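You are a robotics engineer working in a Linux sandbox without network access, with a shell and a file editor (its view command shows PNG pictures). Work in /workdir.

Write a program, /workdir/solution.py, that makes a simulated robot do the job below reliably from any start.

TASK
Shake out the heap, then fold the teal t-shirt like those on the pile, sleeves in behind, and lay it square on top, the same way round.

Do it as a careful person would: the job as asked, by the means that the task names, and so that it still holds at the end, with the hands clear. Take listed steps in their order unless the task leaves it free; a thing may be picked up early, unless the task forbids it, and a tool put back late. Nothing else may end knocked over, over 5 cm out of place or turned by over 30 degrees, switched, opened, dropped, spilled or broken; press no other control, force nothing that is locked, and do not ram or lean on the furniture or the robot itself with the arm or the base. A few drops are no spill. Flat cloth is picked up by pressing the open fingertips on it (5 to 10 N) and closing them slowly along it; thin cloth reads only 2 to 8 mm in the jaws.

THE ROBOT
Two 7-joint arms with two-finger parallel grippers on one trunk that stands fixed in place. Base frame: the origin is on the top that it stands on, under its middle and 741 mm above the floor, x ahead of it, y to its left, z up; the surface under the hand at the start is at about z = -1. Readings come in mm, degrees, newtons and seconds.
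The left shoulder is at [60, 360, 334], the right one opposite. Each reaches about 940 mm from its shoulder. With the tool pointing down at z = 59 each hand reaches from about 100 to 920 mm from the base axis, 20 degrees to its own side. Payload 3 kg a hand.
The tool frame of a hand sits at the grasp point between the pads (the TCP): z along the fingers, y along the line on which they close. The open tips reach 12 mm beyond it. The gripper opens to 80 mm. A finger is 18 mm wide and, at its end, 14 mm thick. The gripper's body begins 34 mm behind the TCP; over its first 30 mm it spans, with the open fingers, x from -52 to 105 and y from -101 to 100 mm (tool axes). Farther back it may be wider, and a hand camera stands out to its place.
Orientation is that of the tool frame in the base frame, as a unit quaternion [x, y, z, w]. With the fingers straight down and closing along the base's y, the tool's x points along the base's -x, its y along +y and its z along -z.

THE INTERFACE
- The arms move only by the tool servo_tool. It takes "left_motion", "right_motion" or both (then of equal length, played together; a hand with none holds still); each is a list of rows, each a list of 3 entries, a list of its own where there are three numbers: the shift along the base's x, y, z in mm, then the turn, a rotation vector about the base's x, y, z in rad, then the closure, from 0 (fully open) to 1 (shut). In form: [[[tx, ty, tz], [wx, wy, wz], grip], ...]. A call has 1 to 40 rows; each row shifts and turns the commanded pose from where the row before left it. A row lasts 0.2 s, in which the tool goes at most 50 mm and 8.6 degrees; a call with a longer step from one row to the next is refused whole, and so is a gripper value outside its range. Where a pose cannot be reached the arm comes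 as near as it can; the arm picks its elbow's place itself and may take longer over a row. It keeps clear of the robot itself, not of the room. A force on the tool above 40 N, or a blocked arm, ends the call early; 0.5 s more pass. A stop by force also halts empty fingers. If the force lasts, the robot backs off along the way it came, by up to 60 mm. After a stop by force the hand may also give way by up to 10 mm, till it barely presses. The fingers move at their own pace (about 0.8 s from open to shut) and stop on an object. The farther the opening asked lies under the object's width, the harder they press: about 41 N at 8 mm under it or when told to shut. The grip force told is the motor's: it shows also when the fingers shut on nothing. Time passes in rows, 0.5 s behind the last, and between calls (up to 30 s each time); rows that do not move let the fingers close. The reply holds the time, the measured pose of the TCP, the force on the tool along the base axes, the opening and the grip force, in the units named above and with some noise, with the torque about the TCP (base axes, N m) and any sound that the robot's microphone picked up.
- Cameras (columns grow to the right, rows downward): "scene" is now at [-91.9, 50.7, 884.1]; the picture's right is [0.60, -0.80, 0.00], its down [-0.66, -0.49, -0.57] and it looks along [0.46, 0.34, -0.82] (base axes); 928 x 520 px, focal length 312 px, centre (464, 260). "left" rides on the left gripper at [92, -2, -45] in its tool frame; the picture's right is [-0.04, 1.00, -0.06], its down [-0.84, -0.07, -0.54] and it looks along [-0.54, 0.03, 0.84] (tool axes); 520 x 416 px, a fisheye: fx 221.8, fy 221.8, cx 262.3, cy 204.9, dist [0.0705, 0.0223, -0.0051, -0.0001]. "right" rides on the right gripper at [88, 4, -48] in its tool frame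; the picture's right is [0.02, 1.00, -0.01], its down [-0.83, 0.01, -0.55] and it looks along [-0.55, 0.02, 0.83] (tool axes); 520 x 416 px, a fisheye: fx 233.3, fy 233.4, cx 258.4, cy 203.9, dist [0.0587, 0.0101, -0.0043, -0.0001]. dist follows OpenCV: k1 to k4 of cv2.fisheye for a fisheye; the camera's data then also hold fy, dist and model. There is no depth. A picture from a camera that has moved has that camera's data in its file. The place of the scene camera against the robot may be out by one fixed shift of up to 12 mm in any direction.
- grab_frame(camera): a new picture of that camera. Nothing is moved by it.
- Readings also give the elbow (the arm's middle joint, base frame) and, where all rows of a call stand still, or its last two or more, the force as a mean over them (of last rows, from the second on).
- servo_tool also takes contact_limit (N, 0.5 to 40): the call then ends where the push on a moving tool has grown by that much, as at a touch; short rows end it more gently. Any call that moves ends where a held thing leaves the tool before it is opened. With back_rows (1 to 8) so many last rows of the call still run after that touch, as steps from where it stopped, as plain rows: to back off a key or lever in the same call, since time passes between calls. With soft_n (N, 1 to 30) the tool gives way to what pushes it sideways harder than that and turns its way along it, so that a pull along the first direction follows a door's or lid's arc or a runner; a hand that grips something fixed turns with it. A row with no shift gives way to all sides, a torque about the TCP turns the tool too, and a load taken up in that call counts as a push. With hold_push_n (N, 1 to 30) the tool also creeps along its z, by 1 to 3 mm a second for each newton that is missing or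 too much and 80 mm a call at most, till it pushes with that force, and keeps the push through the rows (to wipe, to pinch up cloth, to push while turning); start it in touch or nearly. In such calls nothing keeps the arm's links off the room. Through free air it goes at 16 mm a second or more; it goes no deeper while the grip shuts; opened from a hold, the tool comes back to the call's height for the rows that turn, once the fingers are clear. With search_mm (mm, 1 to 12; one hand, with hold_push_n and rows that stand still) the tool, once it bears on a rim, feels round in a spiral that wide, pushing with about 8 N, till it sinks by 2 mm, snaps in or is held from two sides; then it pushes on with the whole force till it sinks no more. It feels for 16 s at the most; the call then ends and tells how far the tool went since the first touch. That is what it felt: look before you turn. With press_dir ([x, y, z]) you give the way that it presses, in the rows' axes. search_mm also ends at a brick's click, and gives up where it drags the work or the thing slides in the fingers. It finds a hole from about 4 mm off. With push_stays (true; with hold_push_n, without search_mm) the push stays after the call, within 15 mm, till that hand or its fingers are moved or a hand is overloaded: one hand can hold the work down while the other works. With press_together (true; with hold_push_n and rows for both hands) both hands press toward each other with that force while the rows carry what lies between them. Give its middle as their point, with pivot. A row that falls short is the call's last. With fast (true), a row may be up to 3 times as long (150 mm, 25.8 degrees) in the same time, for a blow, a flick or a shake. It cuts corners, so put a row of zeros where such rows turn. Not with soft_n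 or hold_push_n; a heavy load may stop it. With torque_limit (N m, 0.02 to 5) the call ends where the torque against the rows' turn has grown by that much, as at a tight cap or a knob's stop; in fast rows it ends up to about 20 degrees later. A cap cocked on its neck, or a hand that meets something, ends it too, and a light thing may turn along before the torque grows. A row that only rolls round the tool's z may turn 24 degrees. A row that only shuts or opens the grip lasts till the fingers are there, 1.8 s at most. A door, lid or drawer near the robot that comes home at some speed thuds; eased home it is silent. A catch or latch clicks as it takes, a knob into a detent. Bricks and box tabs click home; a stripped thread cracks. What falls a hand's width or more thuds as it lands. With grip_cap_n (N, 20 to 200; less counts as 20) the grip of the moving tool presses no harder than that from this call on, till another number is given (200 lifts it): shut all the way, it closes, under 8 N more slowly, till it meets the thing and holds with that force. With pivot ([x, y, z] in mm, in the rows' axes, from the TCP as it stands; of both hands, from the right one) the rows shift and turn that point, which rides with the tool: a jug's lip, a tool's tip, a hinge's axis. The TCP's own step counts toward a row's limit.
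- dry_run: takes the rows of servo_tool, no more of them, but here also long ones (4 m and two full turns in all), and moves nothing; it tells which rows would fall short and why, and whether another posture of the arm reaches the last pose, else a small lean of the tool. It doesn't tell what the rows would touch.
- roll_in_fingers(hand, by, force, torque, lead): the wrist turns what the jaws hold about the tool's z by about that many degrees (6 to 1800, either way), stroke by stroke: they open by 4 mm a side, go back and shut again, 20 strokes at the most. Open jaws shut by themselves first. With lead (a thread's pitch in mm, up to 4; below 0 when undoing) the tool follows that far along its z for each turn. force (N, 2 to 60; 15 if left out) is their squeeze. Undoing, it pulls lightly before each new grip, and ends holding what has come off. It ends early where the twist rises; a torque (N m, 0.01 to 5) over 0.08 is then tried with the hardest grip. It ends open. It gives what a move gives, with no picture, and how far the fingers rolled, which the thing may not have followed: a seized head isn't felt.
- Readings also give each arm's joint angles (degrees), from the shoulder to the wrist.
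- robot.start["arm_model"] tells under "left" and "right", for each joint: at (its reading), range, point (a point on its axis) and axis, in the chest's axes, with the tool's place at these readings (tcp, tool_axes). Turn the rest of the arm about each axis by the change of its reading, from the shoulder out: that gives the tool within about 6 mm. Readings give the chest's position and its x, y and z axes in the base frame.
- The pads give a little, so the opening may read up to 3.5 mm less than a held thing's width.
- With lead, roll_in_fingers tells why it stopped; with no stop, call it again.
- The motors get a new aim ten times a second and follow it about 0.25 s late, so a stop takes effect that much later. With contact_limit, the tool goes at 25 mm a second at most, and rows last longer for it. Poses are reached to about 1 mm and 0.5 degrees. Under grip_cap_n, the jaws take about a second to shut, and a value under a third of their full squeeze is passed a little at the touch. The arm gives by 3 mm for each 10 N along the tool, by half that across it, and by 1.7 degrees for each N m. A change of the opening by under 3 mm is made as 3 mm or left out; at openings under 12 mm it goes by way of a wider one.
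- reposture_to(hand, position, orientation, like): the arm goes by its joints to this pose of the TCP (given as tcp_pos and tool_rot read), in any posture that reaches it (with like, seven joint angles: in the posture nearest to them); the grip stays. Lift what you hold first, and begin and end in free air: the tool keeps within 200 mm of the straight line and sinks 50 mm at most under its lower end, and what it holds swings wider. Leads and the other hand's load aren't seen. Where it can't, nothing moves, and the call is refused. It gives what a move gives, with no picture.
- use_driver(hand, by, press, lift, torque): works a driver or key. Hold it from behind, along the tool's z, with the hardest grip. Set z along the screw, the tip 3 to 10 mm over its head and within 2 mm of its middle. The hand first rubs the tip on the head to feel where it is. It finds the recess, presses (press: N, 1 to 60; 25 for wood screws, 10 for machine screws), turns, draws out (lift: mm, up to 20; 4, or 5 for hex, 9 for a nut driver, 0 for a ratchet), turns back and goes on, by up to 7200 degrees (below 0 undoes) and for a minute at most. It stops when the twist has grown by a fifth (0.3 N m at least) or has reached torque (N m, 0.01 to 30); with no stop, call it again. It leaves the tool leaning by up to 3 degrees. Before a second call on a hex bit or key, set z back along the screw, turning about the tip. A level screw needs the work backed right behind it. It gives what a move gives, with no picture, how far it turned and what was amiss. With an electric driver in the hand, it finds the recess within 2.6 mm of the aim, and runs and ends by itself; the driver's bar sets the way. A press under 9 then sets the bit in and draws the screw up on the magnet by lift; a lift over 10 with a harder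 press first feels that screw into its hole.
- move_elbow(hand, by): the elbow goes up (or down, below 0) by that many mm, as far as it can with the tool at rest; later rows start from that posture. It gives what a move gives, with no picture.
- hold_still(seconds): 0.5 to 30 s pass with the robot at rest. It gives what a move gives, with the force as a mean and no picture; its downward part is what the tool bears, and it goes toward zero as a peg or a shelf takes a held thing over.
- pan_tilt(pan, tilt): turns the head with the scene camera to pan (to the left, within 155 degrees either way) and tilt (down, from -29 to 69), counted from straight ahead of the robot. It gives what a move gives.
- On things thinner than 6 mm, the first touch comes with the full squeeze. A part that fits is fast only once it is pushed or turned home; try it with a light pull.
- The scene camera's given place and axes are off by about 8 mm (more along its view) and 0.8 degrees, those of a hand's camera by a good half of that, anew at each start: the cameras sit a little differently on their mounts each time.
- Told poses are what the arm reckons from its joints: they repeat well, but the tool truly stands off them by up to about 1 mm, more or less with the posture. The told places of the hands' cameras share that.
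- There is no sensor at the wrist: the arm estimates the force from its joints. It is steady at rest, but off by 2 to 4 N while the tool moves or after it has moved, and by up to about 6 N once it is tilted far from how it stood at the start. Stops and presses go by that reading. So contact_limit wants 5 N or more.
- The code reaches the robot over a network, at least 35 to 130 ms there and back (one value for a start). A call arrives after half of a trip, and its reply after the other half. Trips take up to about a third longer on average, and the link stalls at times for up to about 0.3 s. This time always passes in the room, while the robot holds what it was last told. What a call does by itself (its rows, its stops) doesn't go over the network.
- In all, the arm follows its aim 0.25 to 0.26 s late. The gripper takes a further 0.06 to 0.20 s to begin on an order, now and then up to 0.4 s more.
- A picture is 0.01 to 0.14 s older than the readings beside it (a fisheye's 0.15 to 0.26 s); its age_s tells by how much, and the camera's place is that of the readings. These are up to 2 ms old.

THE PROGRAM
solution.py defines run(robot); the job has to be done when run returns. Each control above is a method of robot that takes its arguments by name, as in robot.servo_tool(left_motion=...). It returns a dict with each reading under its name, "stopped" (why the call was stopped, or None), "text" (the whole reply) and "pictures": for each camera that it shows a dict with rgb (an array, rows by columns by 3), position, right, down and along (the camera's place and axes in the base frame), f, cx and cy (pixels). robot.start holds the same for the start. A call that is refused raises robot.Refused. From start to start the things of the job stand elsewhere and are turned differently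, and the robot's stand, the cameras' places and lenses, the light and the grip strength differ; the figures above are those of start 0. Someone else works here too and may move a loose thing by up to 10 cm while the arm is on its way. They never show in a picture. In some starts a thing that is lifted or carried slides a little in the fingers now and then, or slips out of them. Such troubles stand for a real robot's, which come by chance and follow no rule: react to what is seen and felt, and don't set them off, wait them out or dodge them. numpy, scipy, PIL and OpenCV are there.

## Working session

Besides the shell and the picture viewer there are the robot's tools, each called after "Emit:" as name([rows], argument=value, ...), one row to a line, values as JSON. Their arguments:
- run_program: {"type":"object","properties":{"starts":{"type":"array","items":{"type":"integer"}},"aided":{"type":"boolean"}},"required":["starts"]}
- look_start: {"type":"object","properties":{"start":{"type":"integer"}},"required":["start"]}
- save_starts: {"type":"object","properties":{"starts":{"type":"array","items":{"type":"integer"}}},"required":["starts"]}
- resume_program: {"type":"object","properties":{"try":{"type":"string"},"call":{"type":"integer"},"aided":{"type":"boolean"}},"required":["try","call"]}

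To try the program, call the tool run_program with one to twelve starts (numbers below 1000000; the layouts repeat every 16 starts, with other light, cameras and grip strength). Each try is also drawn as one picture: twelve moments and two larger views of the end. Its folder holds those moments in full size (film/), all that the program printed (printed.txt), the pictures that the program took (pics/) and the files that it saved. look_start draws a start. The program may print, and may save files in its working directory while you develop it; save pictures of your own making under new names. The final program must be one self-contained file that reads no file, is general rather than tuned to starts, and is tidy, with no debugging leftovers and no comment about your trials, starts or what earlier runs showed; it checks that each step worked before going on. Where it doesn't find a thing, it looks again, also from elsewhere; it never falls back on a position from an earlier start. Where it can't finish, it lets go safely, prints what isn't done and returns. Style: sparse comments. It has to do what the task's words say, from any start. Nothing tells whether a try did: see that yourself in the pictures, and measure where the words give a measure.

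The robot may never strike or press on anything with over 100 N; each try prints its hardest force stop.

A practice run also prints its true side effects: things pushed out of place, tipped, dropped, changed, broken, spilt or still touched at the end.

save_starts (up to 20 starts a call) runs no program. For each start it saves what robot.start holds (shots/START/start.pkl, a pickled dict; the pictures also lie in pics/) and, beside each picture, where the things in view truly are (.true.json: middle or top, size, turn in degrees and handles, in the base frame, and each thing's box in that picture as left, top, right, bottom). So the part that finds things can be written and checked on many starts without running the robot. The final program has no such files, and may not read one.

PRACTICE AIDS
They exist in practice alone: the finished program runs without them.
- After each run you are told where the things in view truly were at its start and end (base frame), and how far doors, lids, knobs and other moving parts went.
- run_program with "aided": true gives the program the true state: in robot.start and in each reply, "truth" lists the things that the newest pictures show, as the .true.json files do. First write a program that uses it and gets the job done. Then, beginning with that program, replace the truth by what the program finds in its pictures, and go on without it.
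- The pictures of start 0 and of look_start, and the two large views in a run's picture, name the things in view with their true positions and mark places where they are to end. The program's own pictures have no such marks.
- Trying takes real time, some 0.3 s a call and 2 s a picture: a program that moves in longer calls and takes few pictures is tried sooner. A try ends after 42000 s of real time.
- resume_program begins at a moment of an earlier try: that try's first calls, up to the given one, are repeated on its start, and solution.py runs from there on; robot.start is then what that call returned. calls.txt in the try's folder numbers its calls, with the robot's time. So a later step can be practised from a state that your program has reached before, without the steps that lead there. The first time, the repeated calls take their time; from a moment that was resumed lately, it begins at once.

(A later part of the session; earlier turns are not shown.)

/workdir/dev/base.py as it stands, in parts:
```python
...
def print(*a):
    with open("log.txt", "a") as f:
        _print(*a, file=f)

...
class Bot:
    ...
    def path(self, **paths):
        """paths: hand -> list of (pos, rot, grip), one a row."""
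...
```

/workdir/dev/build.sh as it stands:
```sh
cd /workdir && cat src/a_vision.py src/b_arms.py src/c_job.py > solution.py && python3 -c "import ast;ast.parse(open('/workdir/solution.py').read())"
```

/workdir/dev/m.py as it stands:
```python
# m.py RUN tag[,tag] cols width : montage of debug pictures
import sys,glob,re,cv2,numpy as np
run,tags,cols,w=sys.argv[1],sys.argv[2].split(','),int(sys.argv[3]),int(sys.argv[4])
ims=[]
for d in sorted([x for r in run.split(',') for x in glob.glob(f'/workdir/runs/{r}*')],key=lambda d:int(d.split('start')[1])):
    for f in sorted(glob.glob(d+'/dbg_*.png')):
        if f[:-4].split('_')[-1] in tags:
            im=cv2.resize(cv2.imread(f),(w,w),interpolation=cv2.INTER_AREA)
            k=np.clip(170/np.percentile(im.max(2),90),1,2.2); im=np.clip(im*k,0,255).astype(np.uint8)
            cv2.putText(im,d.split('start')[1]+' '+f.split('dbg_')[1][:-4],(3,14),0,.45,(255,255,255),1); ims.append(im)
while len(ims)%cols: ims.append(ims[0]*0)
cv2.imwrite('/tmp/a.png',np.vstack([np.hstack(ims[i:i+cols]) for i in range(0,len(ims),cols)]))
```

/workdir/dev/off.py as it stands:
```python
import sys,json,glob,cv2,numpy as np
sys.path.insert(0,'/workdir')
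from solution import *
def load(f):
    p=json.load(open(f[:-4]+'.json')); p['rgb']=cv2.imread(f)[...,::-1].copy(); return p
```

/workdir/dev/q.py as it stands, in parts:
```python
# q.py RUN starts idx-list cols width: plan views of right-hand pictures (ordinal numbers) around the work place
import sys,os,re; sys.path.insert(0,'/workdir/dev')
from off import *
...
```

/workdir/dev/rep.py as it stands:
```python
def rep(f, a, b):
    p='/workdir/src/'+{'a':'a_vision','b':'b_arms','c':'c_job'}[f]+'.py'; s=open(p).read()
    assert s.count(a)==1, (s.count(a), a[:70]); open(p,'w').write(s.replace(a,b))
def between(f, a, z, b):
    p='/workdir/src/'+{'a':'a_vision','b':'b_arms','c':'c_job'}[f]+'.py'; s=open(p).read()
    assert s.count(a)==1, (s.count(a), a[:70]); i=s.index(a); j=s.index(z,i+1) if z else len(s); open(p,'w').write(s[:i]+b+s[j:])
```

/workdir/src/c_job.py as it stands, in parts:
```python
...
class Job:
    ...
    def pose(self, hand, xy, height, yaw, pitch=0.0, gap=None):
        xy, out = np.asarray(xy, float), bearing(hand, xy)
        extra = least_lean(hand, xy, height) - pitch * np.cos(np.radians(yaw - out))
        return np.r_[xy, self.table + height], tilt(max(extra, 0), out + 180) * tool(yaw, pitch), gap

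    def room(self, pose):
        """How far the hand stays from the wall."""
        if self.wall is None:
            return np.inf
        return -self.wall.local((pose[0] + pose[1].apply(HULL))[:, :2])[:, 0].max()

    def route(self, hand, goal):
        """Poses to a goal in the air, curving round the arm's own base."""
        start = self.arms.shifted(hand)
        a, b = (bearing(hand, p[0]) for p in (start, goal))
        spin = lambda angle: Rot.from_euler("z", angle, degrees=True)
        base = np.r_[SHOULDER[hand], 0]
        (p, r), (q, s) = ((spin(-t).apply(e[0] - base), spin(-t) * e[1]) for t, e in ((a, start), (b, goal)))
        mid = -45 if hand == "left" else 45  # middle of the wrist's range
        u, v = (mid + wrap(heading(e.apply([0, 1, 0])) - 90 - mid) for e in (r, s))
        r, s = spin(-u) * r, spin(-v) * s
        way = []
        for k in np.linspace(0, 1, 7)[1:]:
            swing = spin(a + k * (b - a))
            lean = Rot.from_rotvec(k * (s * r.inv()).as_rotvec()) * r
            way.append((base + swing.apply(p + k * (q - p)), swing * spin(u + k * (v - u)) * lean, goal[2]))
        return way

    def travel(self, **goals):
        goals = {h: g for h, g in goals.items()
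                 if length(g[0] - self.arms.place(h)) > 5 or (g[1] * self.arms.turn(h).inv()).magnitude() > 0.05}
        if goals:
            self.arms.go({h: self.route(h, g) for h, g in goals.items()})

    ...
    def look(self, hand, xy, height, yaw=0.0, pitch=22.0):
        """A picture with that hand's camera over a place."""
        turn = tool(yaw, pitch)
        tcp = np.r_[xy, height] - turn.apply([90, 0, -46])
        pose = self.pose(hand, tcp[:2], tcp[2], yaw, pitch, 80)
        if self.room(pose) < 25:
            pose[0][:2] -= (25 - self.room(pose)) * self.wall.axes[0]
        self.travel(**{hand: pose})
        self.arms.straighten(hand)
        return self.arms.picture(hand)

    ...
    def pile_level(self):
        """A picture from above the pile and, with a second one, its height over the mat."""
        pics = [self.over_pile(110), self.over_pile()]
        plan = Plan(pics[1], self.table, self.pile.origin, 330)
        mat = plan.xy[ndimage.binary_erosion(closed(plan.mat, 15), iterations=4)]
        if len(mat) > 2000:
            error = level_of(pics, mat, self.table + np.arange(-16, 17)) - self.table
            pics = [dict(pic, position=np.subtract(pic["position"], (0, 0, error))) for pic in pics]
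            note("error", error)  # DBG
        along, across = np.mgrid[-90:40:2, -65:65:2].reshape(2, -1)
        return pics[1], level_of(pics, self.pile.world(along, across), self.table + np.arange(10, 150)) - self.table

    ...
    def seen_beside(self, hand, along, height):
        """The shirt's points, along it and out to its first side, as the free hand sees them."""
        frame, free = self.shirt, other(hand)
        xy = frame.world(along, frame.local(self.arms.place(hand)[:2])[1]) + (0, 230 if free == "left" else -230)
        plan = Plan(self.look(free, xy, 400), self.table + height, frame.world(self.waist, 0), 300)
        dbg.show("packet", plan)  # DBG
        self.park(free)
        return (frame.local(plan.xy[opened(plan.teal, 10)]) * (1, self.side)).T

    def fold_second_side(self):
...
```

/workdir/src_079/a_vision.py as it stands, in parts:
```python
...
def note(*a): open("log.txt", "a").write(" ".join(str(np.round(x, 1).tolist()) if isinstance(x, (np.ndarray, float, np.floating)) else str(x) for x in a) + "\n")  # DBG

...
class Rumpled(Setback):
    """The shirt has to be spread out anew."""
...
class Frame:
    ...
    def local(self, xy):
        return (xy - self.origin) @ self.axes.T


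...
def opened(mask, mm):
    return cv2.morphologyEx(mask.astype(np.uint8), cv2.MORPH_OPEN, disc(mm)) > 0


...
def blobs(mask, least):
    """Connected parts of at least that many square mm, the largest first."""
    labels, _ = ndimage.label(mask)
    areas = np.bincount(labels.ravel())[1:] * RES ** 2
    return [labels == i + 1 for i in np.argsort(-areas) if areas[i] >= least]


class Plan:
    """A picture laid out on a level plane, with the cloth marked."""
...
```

View /tmp/a.png

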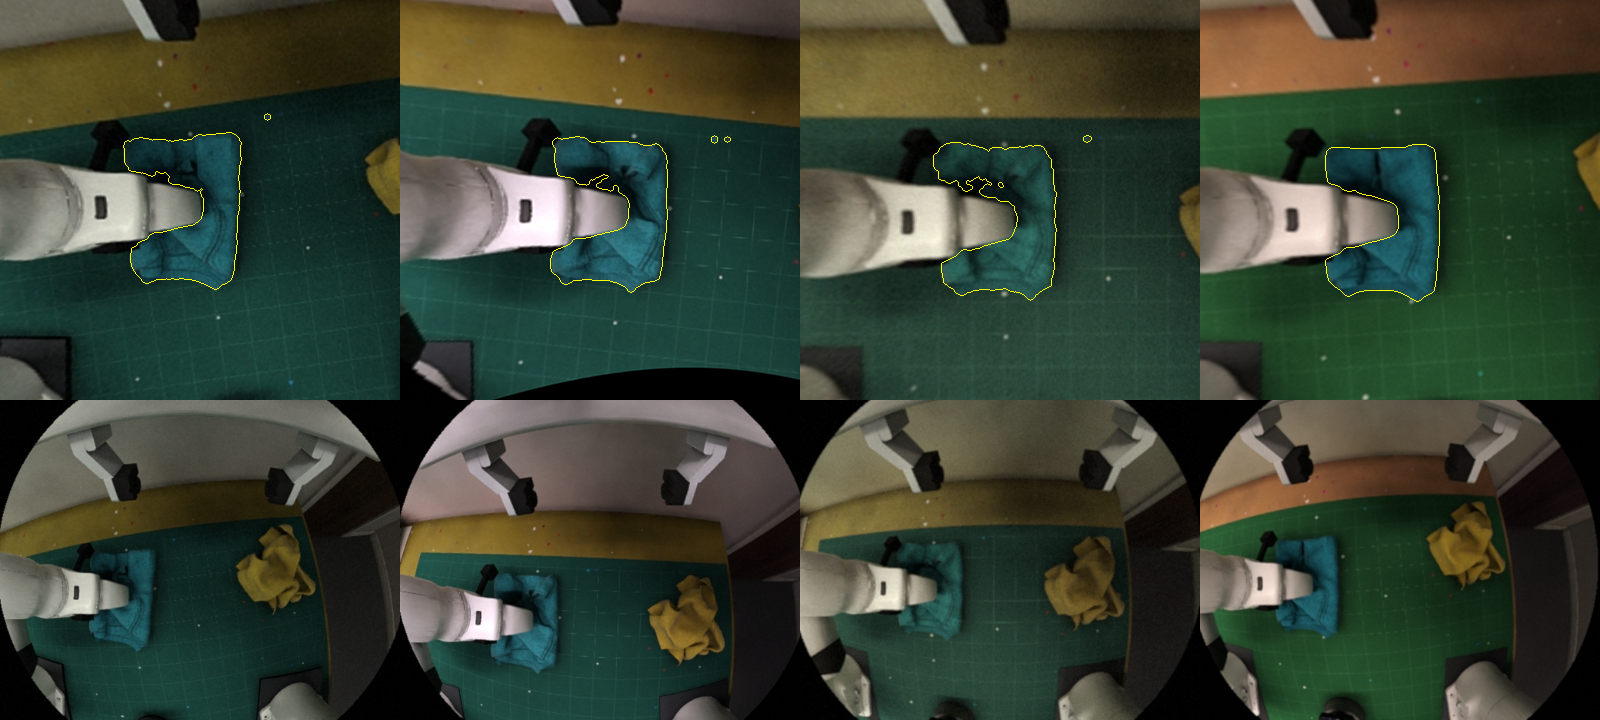

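```bash
cd /workdir && python3 - <<'E'
import sys; sys.path.insert(0,'dev')
from rep import *
rep('c','''        return (frame.local(plan.xy[opened(plan.teal, 10)]) * (1, self.side)).T
''','''        parts = blobs(opened(plan.teal, 10), 1500)
        if not parts:
            raise Rumpled("the shirt was not seen")
        return (frame.local(plan.xy[np.any(parts, 0)]) * (1, self.side)).T
''')
E
python3 dev/ev.py 080_start136,080_start137,080_start139,080_start140,080_start142,080_start143,080_start144,080_start145,080_start146,080_start151 4; cp /tmp/a.png /tmp/b.png; ls runs/080_start138; ls runs/080_start138/pics/*right.png | xargs -n1 basename | tr '\n' ' '
```

```text
136 pile 213x184 thick 22 print [  6. -10.] shown 0.98 extent [-114. -106.] [122.  85.]
137 pile 209x181 thick 17 print [ -4. -10.] shown 0.99 extent [-116.  -97.] [105.  92.]
139 pile 210x181 thick 18 print [0. 6.] shown 0.99 extent [-115.  -81.] [111. 103.]
140 pile 209x181 thick 25 print [0. 1.] shown 0.99 extent [-117.  -88.] [114.  92.]
142 pile 213x186 thick 22 print [ 4. -4.] shown 0.91 extent [-114.  -94.] [105.  96.]
143 pile 212x183 thick 25 print [ 3. -1.] shown 0.95 extent [-118.  -84.] [109.  92.]
144 pile 210x182 thick 21 print [-1. -5.] shown 0.98 extent [-113. -100.] [111.  87.]
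145 pile 212x185 thick 20 print [ 14. -13.] shown 0.98 extent [-111.  -98.] [121.  91.]
146 pile 208x182 thick 16 print [-9. -8.] shown 0.95 extent [-121. -100.] [110.  96.]
151 pile 211x183 thick 22 print [ 2. -6.] shown 0.99 extent [-116.  -96.] [113.  88.]
calls.txt
film
film.png
pics
printed.txt
solution.py
000_right.png 006_right.png 029_right.png 039_right.png 063_right.png 079_right.png 090_right.png 114_right.png 127_right.png 140_right.png 145_right.png 166_right.png 176_right.png 202_right.png 206_right.png 225_right.png 230_right.png 247_right.png 251_right.png 260_right.png 279_right.png 284_right.png 301_right.png 314_right.png 332_right.png 336_right.png 354_right.png 358_right.png 375_right.png 379_right.png 397_right.png 410_right.png 418_right.png 440_right.png 451_right.png 463_right.png 467_right.png 484_right.png 488_right.png 508_right.png 512_right.png 529_right.png 539_right.png 558_right.png 570_right.png 580_right.png 600_right.png 611_right.png 631_right.png 636_right.png 654_right.png 658_right.png 677_right.png 689_right.png 699_right.png 
```

View /tmp/b.png

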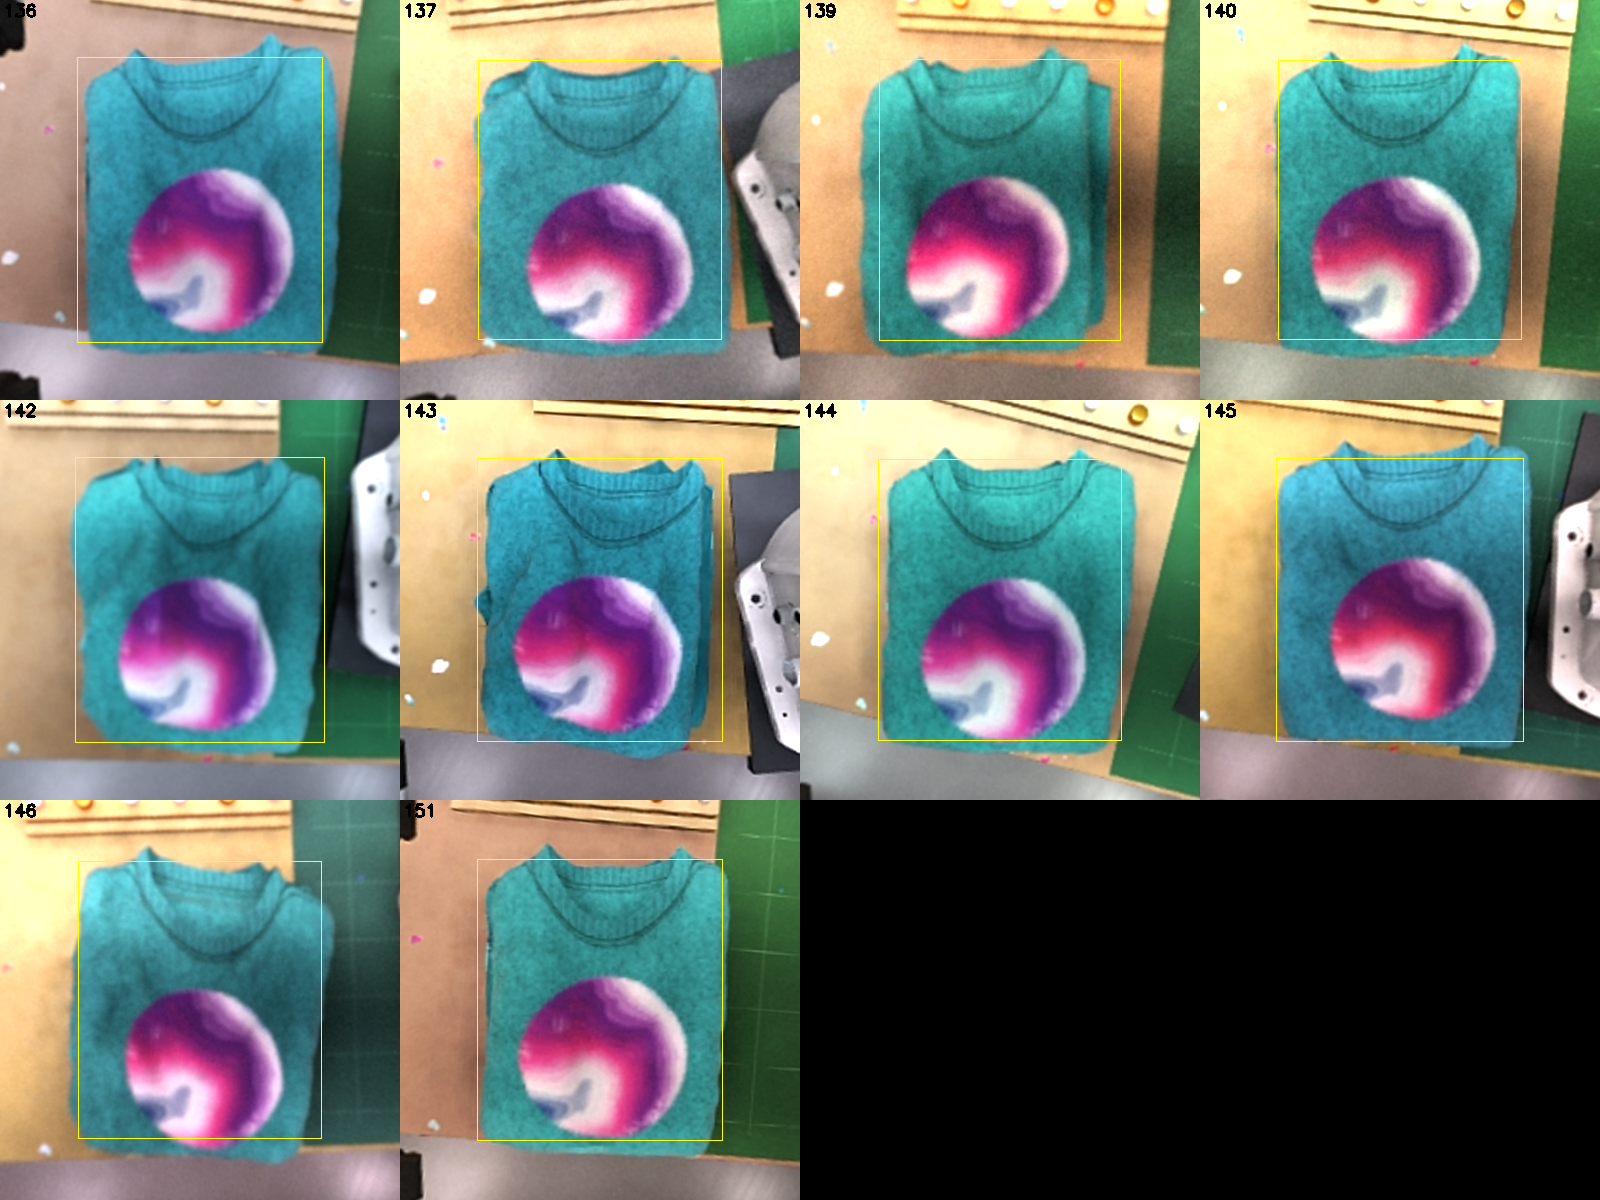

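```bash
cd /workdir && cat > /tmp/t.py <<'E'
import sys,os,re; sys.path.insert(0,'/workdir/dev')
from off import *
ims=[]; w=230
for f in sorted(glob.glob(f'/workdir/runs/080_start138/pics/*_right.png'))[9:]:
    p=load(f)
    if p['position'][2]<350: continue
    pl=Plan(p,8,(400,50),330)
    im=cv2.resize(pl.rgb[::-1,::-1,::-1],(w,w),interpolation=cv2.INTER_AREA)
    im=np.clip(im*np.clip(170/np.percentile(im[...,1],90),1,2.5),0,255).astype('u1')
    cv2.putText(im,os.path.basename(f)[:3],(3,14),0,.45,(255,255,255),1); ims.append(im)
c=7
while len(ims)%c: ims.append(ims[0]*0)
cv2.imwrite('/tmp/a.png',np.vstack([np.hstack(ims[i:i+c]) for i in range(0,len(ims),c)]))
E
python3 /tmp/t.py; grep -v "s servo_tool$\|hold_still$\|grab_frame$\|reposture_to$" runs/080_start138/calls.txt | head -20; ls runs/080_start138/film
```

```text
1 1.7 s pan_tilt
00_0s.png
01_39s.png
02_96s.png
03_141s.png
04_231s.png
05_337s.png
06_527s.png
07_707s.png
08_878s.png
09_1031s.png
10_1275s.png
11_1450s.png
```

View /tmp/a.png

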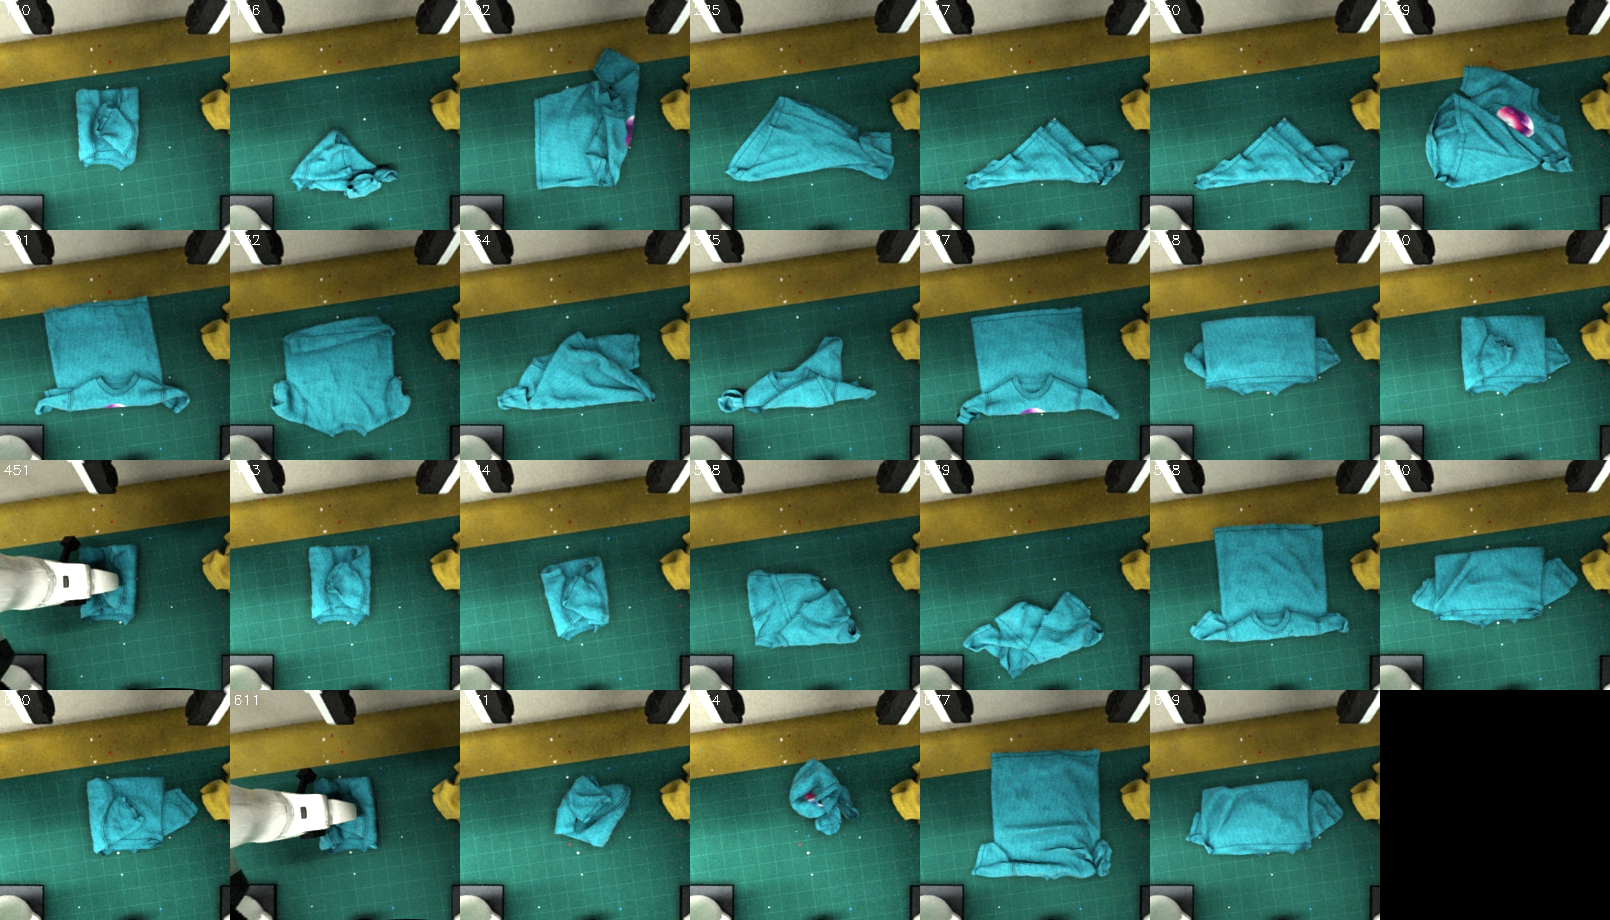

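View /workdir/runs/080_start138/film.png

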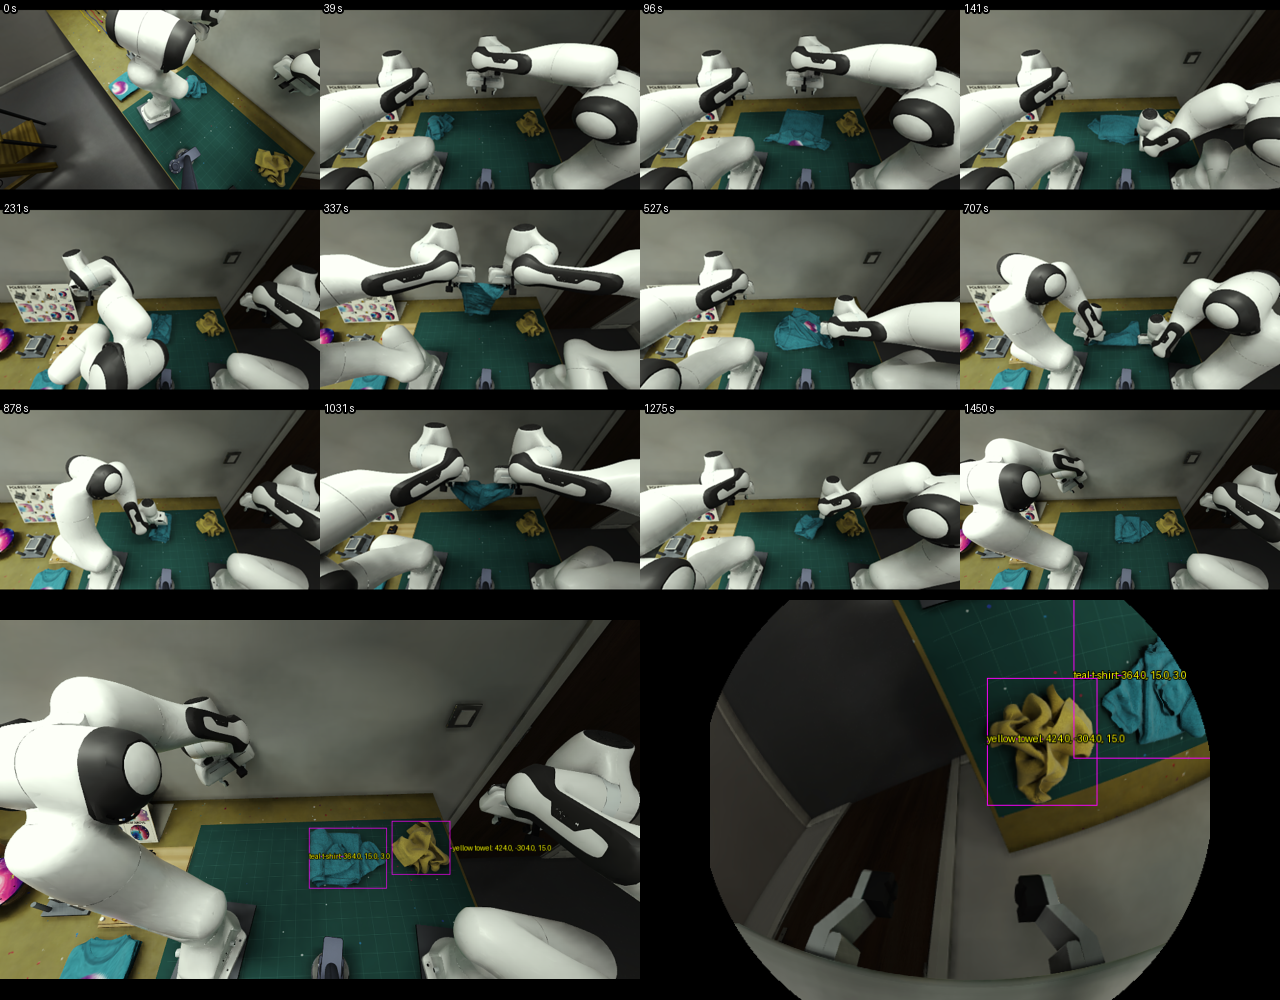

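```bash
cd /workdir && tail -110 runs/080_start138/calls.txt | awk '{printf "%s:%s:%s ", $1,$2,substr($4,1,4)}'; ls runs/080_start138/pics/*.png | tail -22 | xargs -n1 basename | tr '\n' ' '; ls dev; python3 -c "
import pickle,glob
s=pickle.load(open(glob.glob('shots/*/start.pkl')[0],'rb')); print([j['range'] for j in s['arm_model']['left']['joints']] if 'joints' in s['arm_model']['left'] else s['arm_model']['left'])"
```

```text
543:1210.4:serv 544:1213.5:serv 545:1216.1:serv 546:1217.8:serv 547:1221.2:serv 548:1225.9:serv 549:1228.8:serv 550:1229.8:hold 551:1229.9:grab 552:1232.8:serv 553:1235.1:serv 554:1237.8:serv 555:1239.4:serv 556:1243.9:serv 557:1247.8:serv 558:1249.0:serv 559:1250.5:serv 560:1251.6:serv 561:1252.4:serv 562:1253.1:serv 563:1253.8:serv 564:1254.6:serv 565:1255.3:serv 566:1258.7:serv 567:1265.3:repo 568:1268.8:serv 569:1269.5:repo 570:1270.6:hold 571:1270.6:grab 572:1272.5:serv 573:1275.5:serv 574:1276.5:hold 575:1276.5:grab 576:1279.9:serv 577:1281.8:serv 578:1284.8:serv 579:1293.9:serv 580:1295.1:serv 581:1297.2:serv 582:1300.1:serv 583:1301.3:serv 584:1302.6:serv 585:1303.3:serv 586:1304.5:serv 587:1305.2:serv 588:1310.0:serv 589:1312.0:repo 590:1314.9:serv 591:1319.0:repo 592:1320.0:hold 593:1320.0:grab 594:1321.9:serv 595:1323.7:serv 596:1324.7:hold 597:1324.7:grab 598:1328.5:serv 599:1330.9:serv 600:1335.1:serv 601:1339.7:serv 602:1342.8:serv 603:1346.5:serv 604:1349.3:repo 605:1351.9:serv 606:1352.7:serv 607:1354.1:serv 608:1356.5:serv 609:1361.4:serv 610:1367.0:serv 611:1368.8:serv 612:1371.9:serv 613:1374.9:serv 614:1375.9:hold 615:1376.0:grab 616:1379.0:serv 617:1382.9:serv 618:1385.9:serv 619:1388.8:serv 620:1392.8:serv 621:1396.3:serv 622:1398.4:serv 623:1402.0:serv 624:1403.0:hold 625:1403.0:grab 626:1404.1:hold 627:1404.2:grab 628:1408.0:serv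 629:1409.1:serv 630:1410.6:serv 631:1413.5:serv 632:1415.2:repo 633:1418.1:serv 634:1421.8:repo 635:1422.8:hold 636:1422.9:grab 637:1427.3:serv 638:1430.2:serv 639:1433.4:serv 640:1435.9:serv 641:1437.0:serv 642:1438.6:serv 643:1441.6:serv 644:1442.5:serv 645:1443.5:serv 646:1444.4:serv 647:1445.2:serv 648:1446.3:serv 649:1447.3:serv 650:1448.0:serv 651:1448.7:serv 652:1449.5:serv 488_right.png 508_right.png 512_right.png 529_right.png 535_left.png 539_right.png 558_right.png 568_left.png 570_right.png 580_right.png 590_left.png 594_left.png 600_right.png 611_right.png 631_right.png 636_right.png 654_right.png 658_right.png 677_right.png 687_left.png 689_right.png 699_right.png __pycache__
base.py
build.sh
clean.py
dbg.py
e1.py
e10.py
e11.py
e12.py
e13.py
e14.py
e15.py
e16.py
e17.py
e18.py
e19.py
e2.py
e20.py
e21.py
e22.py
e23.py
e24.py
e25.py
e26.py
e27.py
e28.py
e29.py
e3.py
e30.py
e31.py
e32.py
e33.py
e34.py
e35.py
e36.py
e37.py
e38.py
e39.py
e4.py
e40.py
e41.py
e42.py
e43.py
e44.py
e45.py
e46.py
e5.py
e6.py
e7.py
e8.py
e9.py
ev.py
fin.py
kin.py
lint.py
m.py
mont.py
off.py
p.py
pk.py
ptops.py
q.py
r.py
rep.py
s.sh
s1.py
show.sh
t1.py
t2.py
tops.py
vars.json
vis.py
{'at': [-26.48, -28.31, 0.79, 144.33, 0.37, 64.01, -25.98], 'range': [[-164.0, 164.0], [-99.0, 99.0], [-164.0, 164.0], [6.0, 174.0], [-164.0, 164.0], [-33.0, 179.0], [-209.0, 119.0]], 'point': [[60.0, 360.0, 0.0], [60.0, 360.0, 0.0], [-74.1, 293.2, 278.2], [-8.6, 324.5, 317.4], [334.4, 490.9, 223.0], [334.4, 490.9, 223.0], [413.5, 529.5, 116.0]], 'axis': [[0.0, 0.0, -1.0], [-0.4459, 0.8951, 0.0], [0.4245, 0.2115, -0.8804], [-0.4349, 0.9004, 0.0066], [-0.8079, -0.3934, 0.4388], [-0.4375, 0.8992, 0.0007], [0.0008, -0.0004, 1.0]], 'slides': [False, False, False, False, False, False, False], 'tcp': [413.4, 529.5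, 16.0], 'tool_axes': [[-1.0, 0.0007, 0.0008], [0.0007, 1.0, 0.0004], [-0.0008, 0.0004, -1.0]]}
```

```bash
cd /workdir && python3 - <<'E'
import sys; sys.path.insert(0,'dev')
from rep import *
rep('c','''    def route(self, hand, goal):''','''    def off_wall(self, pose, least):
        short = least - self.room(pose)
        if short > 0: note("off_wall", least, short)  # DBG
        return (pose[0] - np.r_[short * self.wall.axes[0], 0], *pose[1:]) if short > 0 else pose

    def route(self, hand, goal):''')
rep('c','''        for k in np.linspace(0, 1, 7)[1:]:
            swing = spin(a + k * (b - a))''','''        for k in np.linspace(0, 1, 7)[1:-1]:
            swing = spin(a + k * (b - a))''')
rep('c','''goal[2]))
        return way
''','''goal[2]))
        return [self.off_wall(pose, min(self.room(start), self.room(goal), 50)) for pose in way] + [goal]
''')
rep('c','''        pose = self.pose(hand, tcp[:2], tcp[2], yaw, pitch, 80)
        if self.room(pose) < 25:
            pose[0][:2] -= (25 - self.room(pose)) * self.wall.axes[0]
        self.travel(**{hand: pose})
''','''        self.travel(**{hand: self.off_wall(self.pose(hand, tcp[:2], tcp[2], yaw, pitch, 80), 25)})
''')
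E
echo '{"setbacks":[3],"stop":[3]}' > dev/vars.json; bash dev/build.sh
```

```text
(no output)
```

Emit:
resume_program(try="080_start141", call=111, aided=true)

```text
start 141: the program ran to its end; ended at 610 s after 182 calls; force stops 0; side effects: none; picture: runs/081_start141/film.png
truly, at the start (base frame, mm): teal t-shirt middle [387.0, 326.0, 28.0], its own corners (two of the hem, then the upper outer ends) [[309.0, 343.0, -2.0], [381.0, 332.0, -2.0], [407.0, 218.0, -3.0], [355.0, 415.0, -3.0]], the middle of its top edge [461.0, 282.0, 1.0], 21% lying open; centre cap middle [366.0, 610.0, 15.0], turned 83.0 degrees; hour marker middle [262.0, 551.0, 12.0], turned 83.0 degrees; hour hand middle [314.0, 601.0, 13.0], turned 173.0 degrees; quarter marker middle [267.0, 591.0, 12.0], turned 83.0 degrees; hour marker middle [221.0, 556.0, 12.0], turned 83.0 degrees; dial nut middle [373.0, 669.0, 14.0], turned 83.0 degrees; hour marker middle [272.0, 631.0, 12.0], turned 83.0 degrees; clock parts board middle [349.0, 642.0, 5.0], turned -97.0 degrees; clock movement middle [447.0, 676.0, 28.0], turned -97.0 degrees; quarter marker middle [225.0, 596.0, 12.0], turned 83.0 degrees; hour marker middle [276.0, 670.0, 12.0], turned 83.0 degrees; hour marker middle [230.0, 636.0, 12.0], turned 83.0 degrees; rubber washer middle [380.0, 729.0, 12.0], turned 83.0 degrees; hour marker middle [234.0, 675.0, 12.0], turned 83.0 degrees; minute hand middle [327.0, 714.0, 13.0], turned 173.0 degrees
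truly, at the end (base frame, mm): teal t-shirt middle [360.0, 49.0, 3.0], its own corners (two of the hem, then the upper outer ends) [[271.0, 202.0, 9.0], [272.0, -98.0, 19.0], [310.0, -114.0, -3.0], [381.0, 217.0, -3.0]], the middle of its top edge [253.0, 64.0, -2.0], 48% lying open; yellow towel middle [325.0, -348.0, 16.0], its own corners [[228.0, -307.0, 5.0], [282.0, -404.0, -3.0], [425.0, -341.0, -3.0], [272.0, -273.0, -3.0]], 19% lying open; quarter marker middle [267.0, 591.0, 12.0], turned 83.0 degrees; hour hand middle [314.0, 601.0, 13.0], turned 173.0 degrees
Setback in shaking out and halving the shirt: the collar and sleeves did not lie flat
```

```bash
cd /workdir && grep -v "truth\|VAR" runs/081_start141/log.txt | sed -n '18,62p' | cut -c1-230; python3 dev/m.py 081 shirt,collar 5 300
```

```text
corners [274.4, 99.3] [445.8, -37.6]
  .travel<take_corners t=284/916 l[364, 424, 316] g79.6 f[-3, -2, 1] q[-12, -43, 0, 160, 0, 64, 0] 
  .travel<take_corners t=289/918 r[446, -38, 161] g43.8 f[0, -3, 0] q[18, 9, 22, 137, -6, 35, -52] 
check 69.1 0.0
  .pinch<take_corners t=294/943 r[429, -38, 18] g5.5 f[5, -1, 13] q[25, 29, 12, 136, -21, 16, -40] 
  .take_corners<free_hem t=296/960 r[459, -52, 51] g3.1 f[-1, -1, -2] q[-20, 41, 49, 129, -15, 34, -105] 
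  .travel<pinch t=299/983 l[274, 99, 161] g43.6 f[-2, -2, -2] q[18, -20, 38, 166, 24, 32, 41] 
  .pinch<take_corners t=308/1061 l[276, 98, 15] g7.0 f[-1, -5, 9] q[34, 20, 5, 159, -50, 2, 95] 
  .rise<hang t=310/1074 l[274, 100, 182] g6.9 f[-1, -1, -3] q[22, -24, 33, 166, 22, 37, 42] r[458, -52, 220] g3.1 f[-2, 0, 0] q[-43, 23, 76, 129, 2, 53, -109] 
  .hang<shake_out t=314/1110 l[397, 177, 428] g7.5 f[-1, -10, -2] q[14, -33, 12, 136, 7, 77, 19] r[384, -97, 428] g3.4 f[1, 8, -1] q[-98, 33, 145, 130, -18, 78, 57] 
straighten right [-98.3, 32.7, 145.4, 130.3, -18.3, 77.8, 57.4] [38.0, -26.2, 1.0, 131.2, 0.7, 74.3, 40.3]
  .draw_taut<hang t=320/1156 l[396, 181, 427] g7.6 f[-2, -10, -1] q[14, -33, 11, 136, 7, 77, 18] r[383, -101, 429] g3.1 f[0, 6, -1] q[38, -27, 1, 132, 1, 74, 40] STOP stopped in row 3 (left hand): the force on the tool changed by 
taut 141.1
  .draw_taut<hang t=321/1163 l[396, 167, 426] g6.8 f[0, -3, -1] q[14, -32, 13, 135, 7, 76, 21] r[385, -86, 426] g2.5 f[0, 0, 1] q[38, -24, 2, 129, 1, 75, 42] 
  .draw_taut<hang t=322/1171 l[396, 168, 426] g6.9 f[-2, -5, -2] q[14, -32, 13, 135, 7, 76, 21] r[384, -89, 426] g2.5 f[-1, 1, 0] q[37, -24, 2, 130, 1, 75, 42] STOP stopped in row 3 (right hand): the force on the tool changed by a
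taut 128.6
  .draw_taut<hang t=323/1177 l[395, 153, 426] g6.6 f[-2, -2, -2] q[14, -31, 14, 134, 8, 76, 23] r[386, -74, 425] g2.5 f[-2, -3, 2] q[38, -23, 3, 128, 1, 74, 43] 
  .draw_taut<hang t=325/1188 l[396, 162, 426] g6.8 f[0, -4, -2] q[14, -32, 14, 135, 7, 76, 22] r[386, -81, 426] g2.5 f[0, -1, 0] q[37, -24, 3, 129, 1, 74, 42] STOP stopped in row 4 (right hand): the force on the tool changed by as
taut 121.7
  .hang<shake_out t=327/1209 l[395, 154, 427] g6.6 f[-2, -2, -2] q[14, -31, 14, 134, 7, 77, 22] r[385, -75, 426] g2.5 f[0, 0, 0] q[38, -23, 3, 129, 1, 74, 43] 
  .shake_out<free_hem t=332/1249 l[215, 164, 26] g6.5 f[-2, -4, 1] q[25, 11, 21, 168, -16, 19, 60] r[206, -69, 28] g2.5 f[0, -2, 2] q[59, 15, 0, 166, -18, 0, 79] 
  .shake_out<free_hem t=333/1261 l[214, 164, 26] g45.4 f[-2, -3, 2] q[25, 11, 21, 169, -16, 19, 60] r[206, -69, 26] g45.9 f[-1, -1, 1] q[59, 15, 0, 166, -18, 0, 79] 
  .rise<shake_out t=334/1270 l[214, 164, 126] g45.4 f[-2, -3, -1] q[25, -17, 30, 169, 12, 47, 41] r[205, -69, 126] g45.9 f[0, 1, 1] q[50, -11, 16, 169, 8, 23, 60] 
  .travel<park t=338/1274 l[354, 423, 326] g45.4 f[-3, -3, -1] q[-4, -46, -7, 160, -6, 67, 5] 
  .travel<look t=341/1276 r[416, 49, 350] g80.0 f[-2, 1, 1] q[41, 8, 3, 104, 14, 85, 40] 
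work [500.0, 35.0]
corners [225.0, 161.1] [328.7, -92.9]
  .travel<take_corners t=344/1278 l[363, 424, 317] g45.4 f[-2, -2, -1] q[-4, -44, -7, 160, -6, 64, 5] 
  .travel<take_corners t=347/1280 r[329, -93, 162] g43.9 f[2, -2, 2] q[42, -10, 2, 160, 1, 30, -23] 
check 97.2 0.0
  .pinch<take_corners t=352/1299 r[309, -85, 12] g3.0 f[1, -2, 1] q[48, 21, 0, 158, 0, 2, -19] 
  .take_corners<free_hem t=354/1314 r[329, -93, 56] g3.0 f[-1, 0, -1] q[-33, 33, 54, 160, -32, 2, -64] 
  .travel<pinch t=357/1334 l[225, 162, 163] g45.4 f[-1, -2, 0] q[31, -24, 18, 169, 16, 53, 12] 
  .pinch<take_corners t=367/1425 l[226, 160, 16] g8.8 f[-5, -4, 7] q[30, 14, 17, 168, 12, 14, 12] 
  .rise<hang t=368/1439 l[225, 161, 184] g8.5 f[-2, -3, -1] q[32, -29, 16, 169, 17, 57, 11] r[329, -93, 226] g3.0 f[-2, 1, 0] q[-84, 45, 112, 161, -28, 37, -56] 
  .hang<shake_out t=372/1475 l[396, 178, 428] g8.7 f[-2, -4, -1] q[17, -32, 10, 136, 5, 77, 21] r[384, -99, 426] g2.9 f[-3, 1, 0] q[-99, 32, 146, 130, -18, 78, 57] 
straighten right [-98.7, 32.4, 145.6, 130.3, -18.2, 78.2, 57.2] [-98.7, 32.4, 145.6, 130.3, -18.2, 78.2, 57.2]
  .draw_taut<hang t=373/1492 l[396, 190, 428] g7.9 f[-2, -6, -1] q[16, -34, 8, 136, 5, 77, 19] r[384, -112, 427] g3.0 f[-2, 3, 0] q[-99, 34, 145, 131, -19, 79, 57] STOP stopped in row 4 (right hand): the force on the tool changed 
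taut 150.7
  .draw_taut<hang t=374/1501 l[397, 175, 426] g7.6 f[-2, -1, -1] q[17, -32, 10, 136, 5, 76, 22] r[385, -96, 426] g2.9 f[-2, -1, 1] q[-98, 32, 145, 130, -18, 78, 58] 
  .draw_taut<hang t=376/1515 l[397, 188, 426] g7.8 f[0, -5, -2] q[16, -33, 9, 136, 5, 77, 20] r[384, -108, 426] g2.9 f[0, 1, 1] q[-98, 34, 145, 131, -19, 78, 58] STOP stopped in row 5 (right hand): the force on the tool changed by
taut 148.4
  .hang<shake_out t=378/1538 l[396, 181, 426] g7.6 f[-2, -3, -1] q[16, -33, 9, 136, 5, 76, 20] r[384, -102, 426] g2.9 f[-1, 0, -1] q[-98, 33, 145, 131, -19, 78, 58] 
  .shake_out<free_hem t=383/1592 l[216, 191, 27] g7.6 f[1, -3, 3] q[25, 10, 18, 169, -11, 23, 52] r[204, -95, 26] g2.9 f[1, 0, 1] q[-88, -15, 163, 164, 52, 6, 26] 
  .shake_out<free_hem t=385/1613 l[216, 191, 27] g45.4 f[-4, -1, 3] q[25, 10, 18, 170, -11, 23, 53] r[204, -96, 26] g46.0 f[1, -1, 0] q[-88, -15, 164, 164, 53, 6, 26] 
```

View /tmp/a.png

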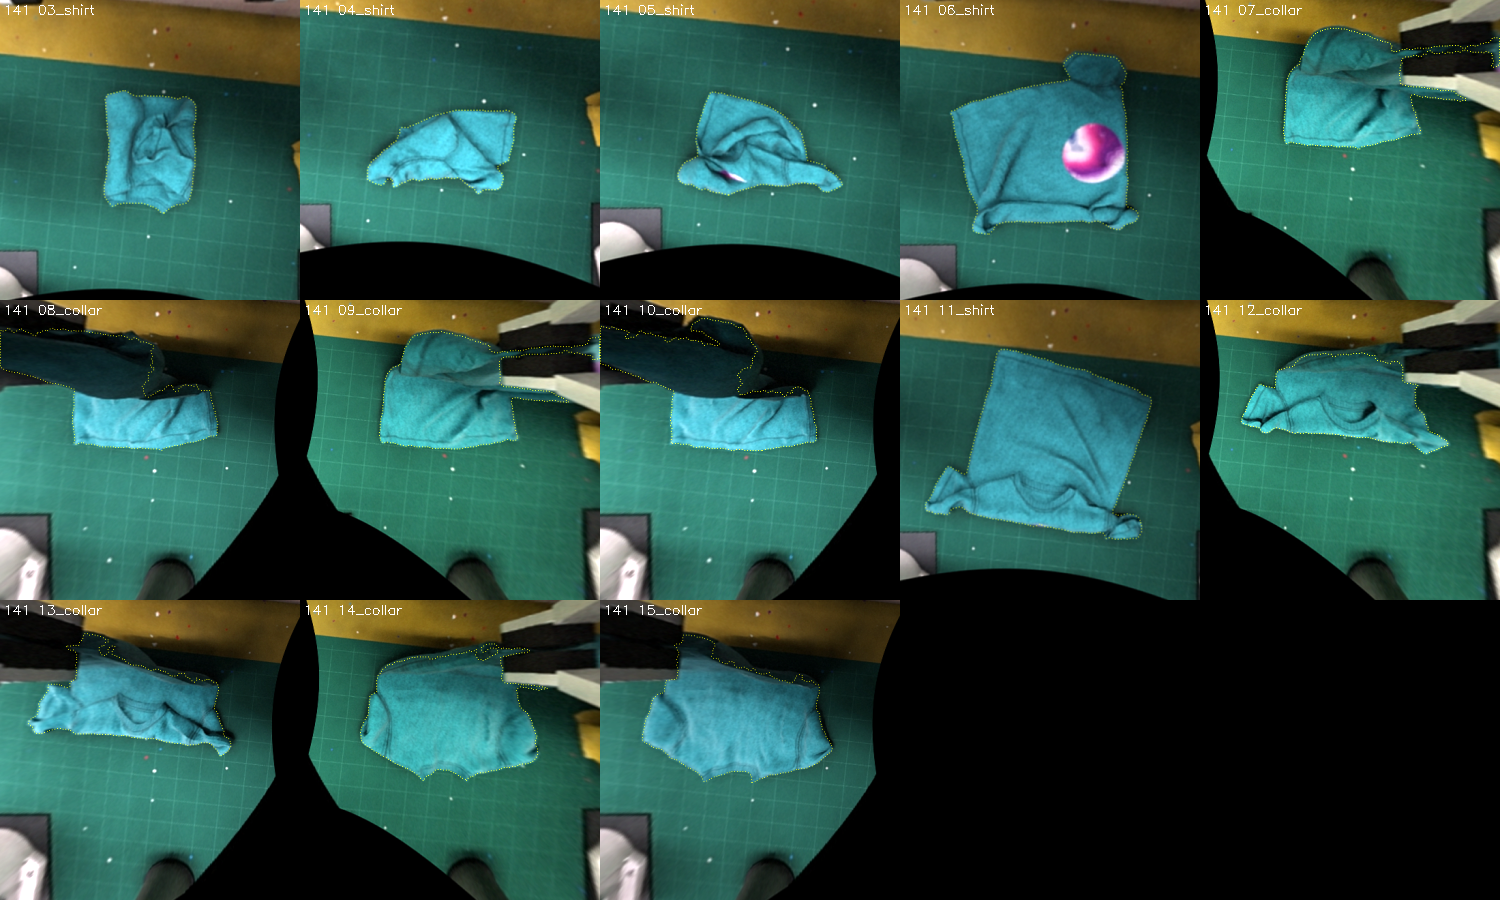

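```bash
cd /workdir && grep -n "travel(\|park(" src/c_job.py | cut -c1-150; cat dev/r.py
```

```text
53:    def travel(self, **goals):
63:    def park(self, *hands):
64:        self.travel(**{h: self.rest(h) for h in hands})
72:        self.travel(**{hand: self.off_wall(self.pose(hand, tcp[:2], tcp[2], yaw, pitch, 80), 25)})
77:        self.park("left")
89:        self.park("left")
170:            self.park("right")
207:            self.travel(**{hand: self.hover(hand, grips[hand][0], above)})
297:        self.travel(**{hand: way[0]})
304:        self.park(other(hand))
306:        self.travel(**{hand: self.hover(hand, (p, turn, gap), 150)})
348:        self.travel(left=self.pose("left", away, 320, bearing("left", away)))
349:        self.travel(right=self.hover("right", grips["right"], 150))
451:        self.park("left")
526:        self.park(other(hand))
541:        self.park(free)
550:        self.park("right")
606:        self.travel(left=self.hover("left", self.on_pile(0, 90, 260, 0), 0))
636:        self.travel(left=self.hover("left", at(0, 25, JAWS), 70))
656:        self.travel(left=self.hover("left", way[0], 50))
# r.py RUN : compact results
import sys,glob,re
for d in sorted([x for r in sys.argv[1].split(',') for x in glob.glob(f'/workdir/runs/{r}*')],key=lambda d:int(re.search(r'start(\d+)',d)[1])):
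    L=open(d+'/log.txt').read().splitlines()
    var={l.split()[1]:''.join(l.split()[2:]) for l in L if l.startswith('VAR') and 'setbacks' not in l}
    print('==',d.split('start')[1],' '.join(f'{k}={v}' for k,v in var.items()))
    t='';s=''
    for l in L:
        if l.startswith('   truth'): t=l
        elif l.startswith('SETBACK') or l.startswith('BAD'): s+=' !!'+l.split('Traceback')[0][:90]
        elif l.startswith('check'): s+=' chk'+'/'.join(x.split('.')[0] for x in l.split()[1:])
        elif l.startswith('collar'): s+=' slv'+re.sub(r'\.\d| ','',l[l.rindex('['):])+('N' if 'None' in l else '')
        elif l.startswith('halved'): s+=' neck'+re.sub(r'\.\d| ','',l.split('neck')[-1].split(']')[0])+']'
        elif l.startswith('crease'): s+=' c1='+re.sub(r'\.\d| ','',l[7:])
        elif l.startswith('jaws') or l.startswith('taut'): s+=' '+l.split('.')[0].replace(' ','')
        elif l.startswith('packet'): s+=' pk'+'x'.join(x.split('.')[0] for x in l.split()[-2:])
        elif l.startswith('print'):
            c=re.findall(r'\((-?\d+),(-?\d+),(-?\d+)\)',t)
            s+='\n    '+re.sub(r'\.\d','',l)
            if len(c)==9: s+=' | '+''.join('(%s,%s)'%x[:2] for x in c[:4])+' top'+t.split('top')[1].split('own')[0]+'tip(%s,%s)'%c[6][:2]+' neck(%s,%s)'%c[8][:2]
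    print('  ',s)
```

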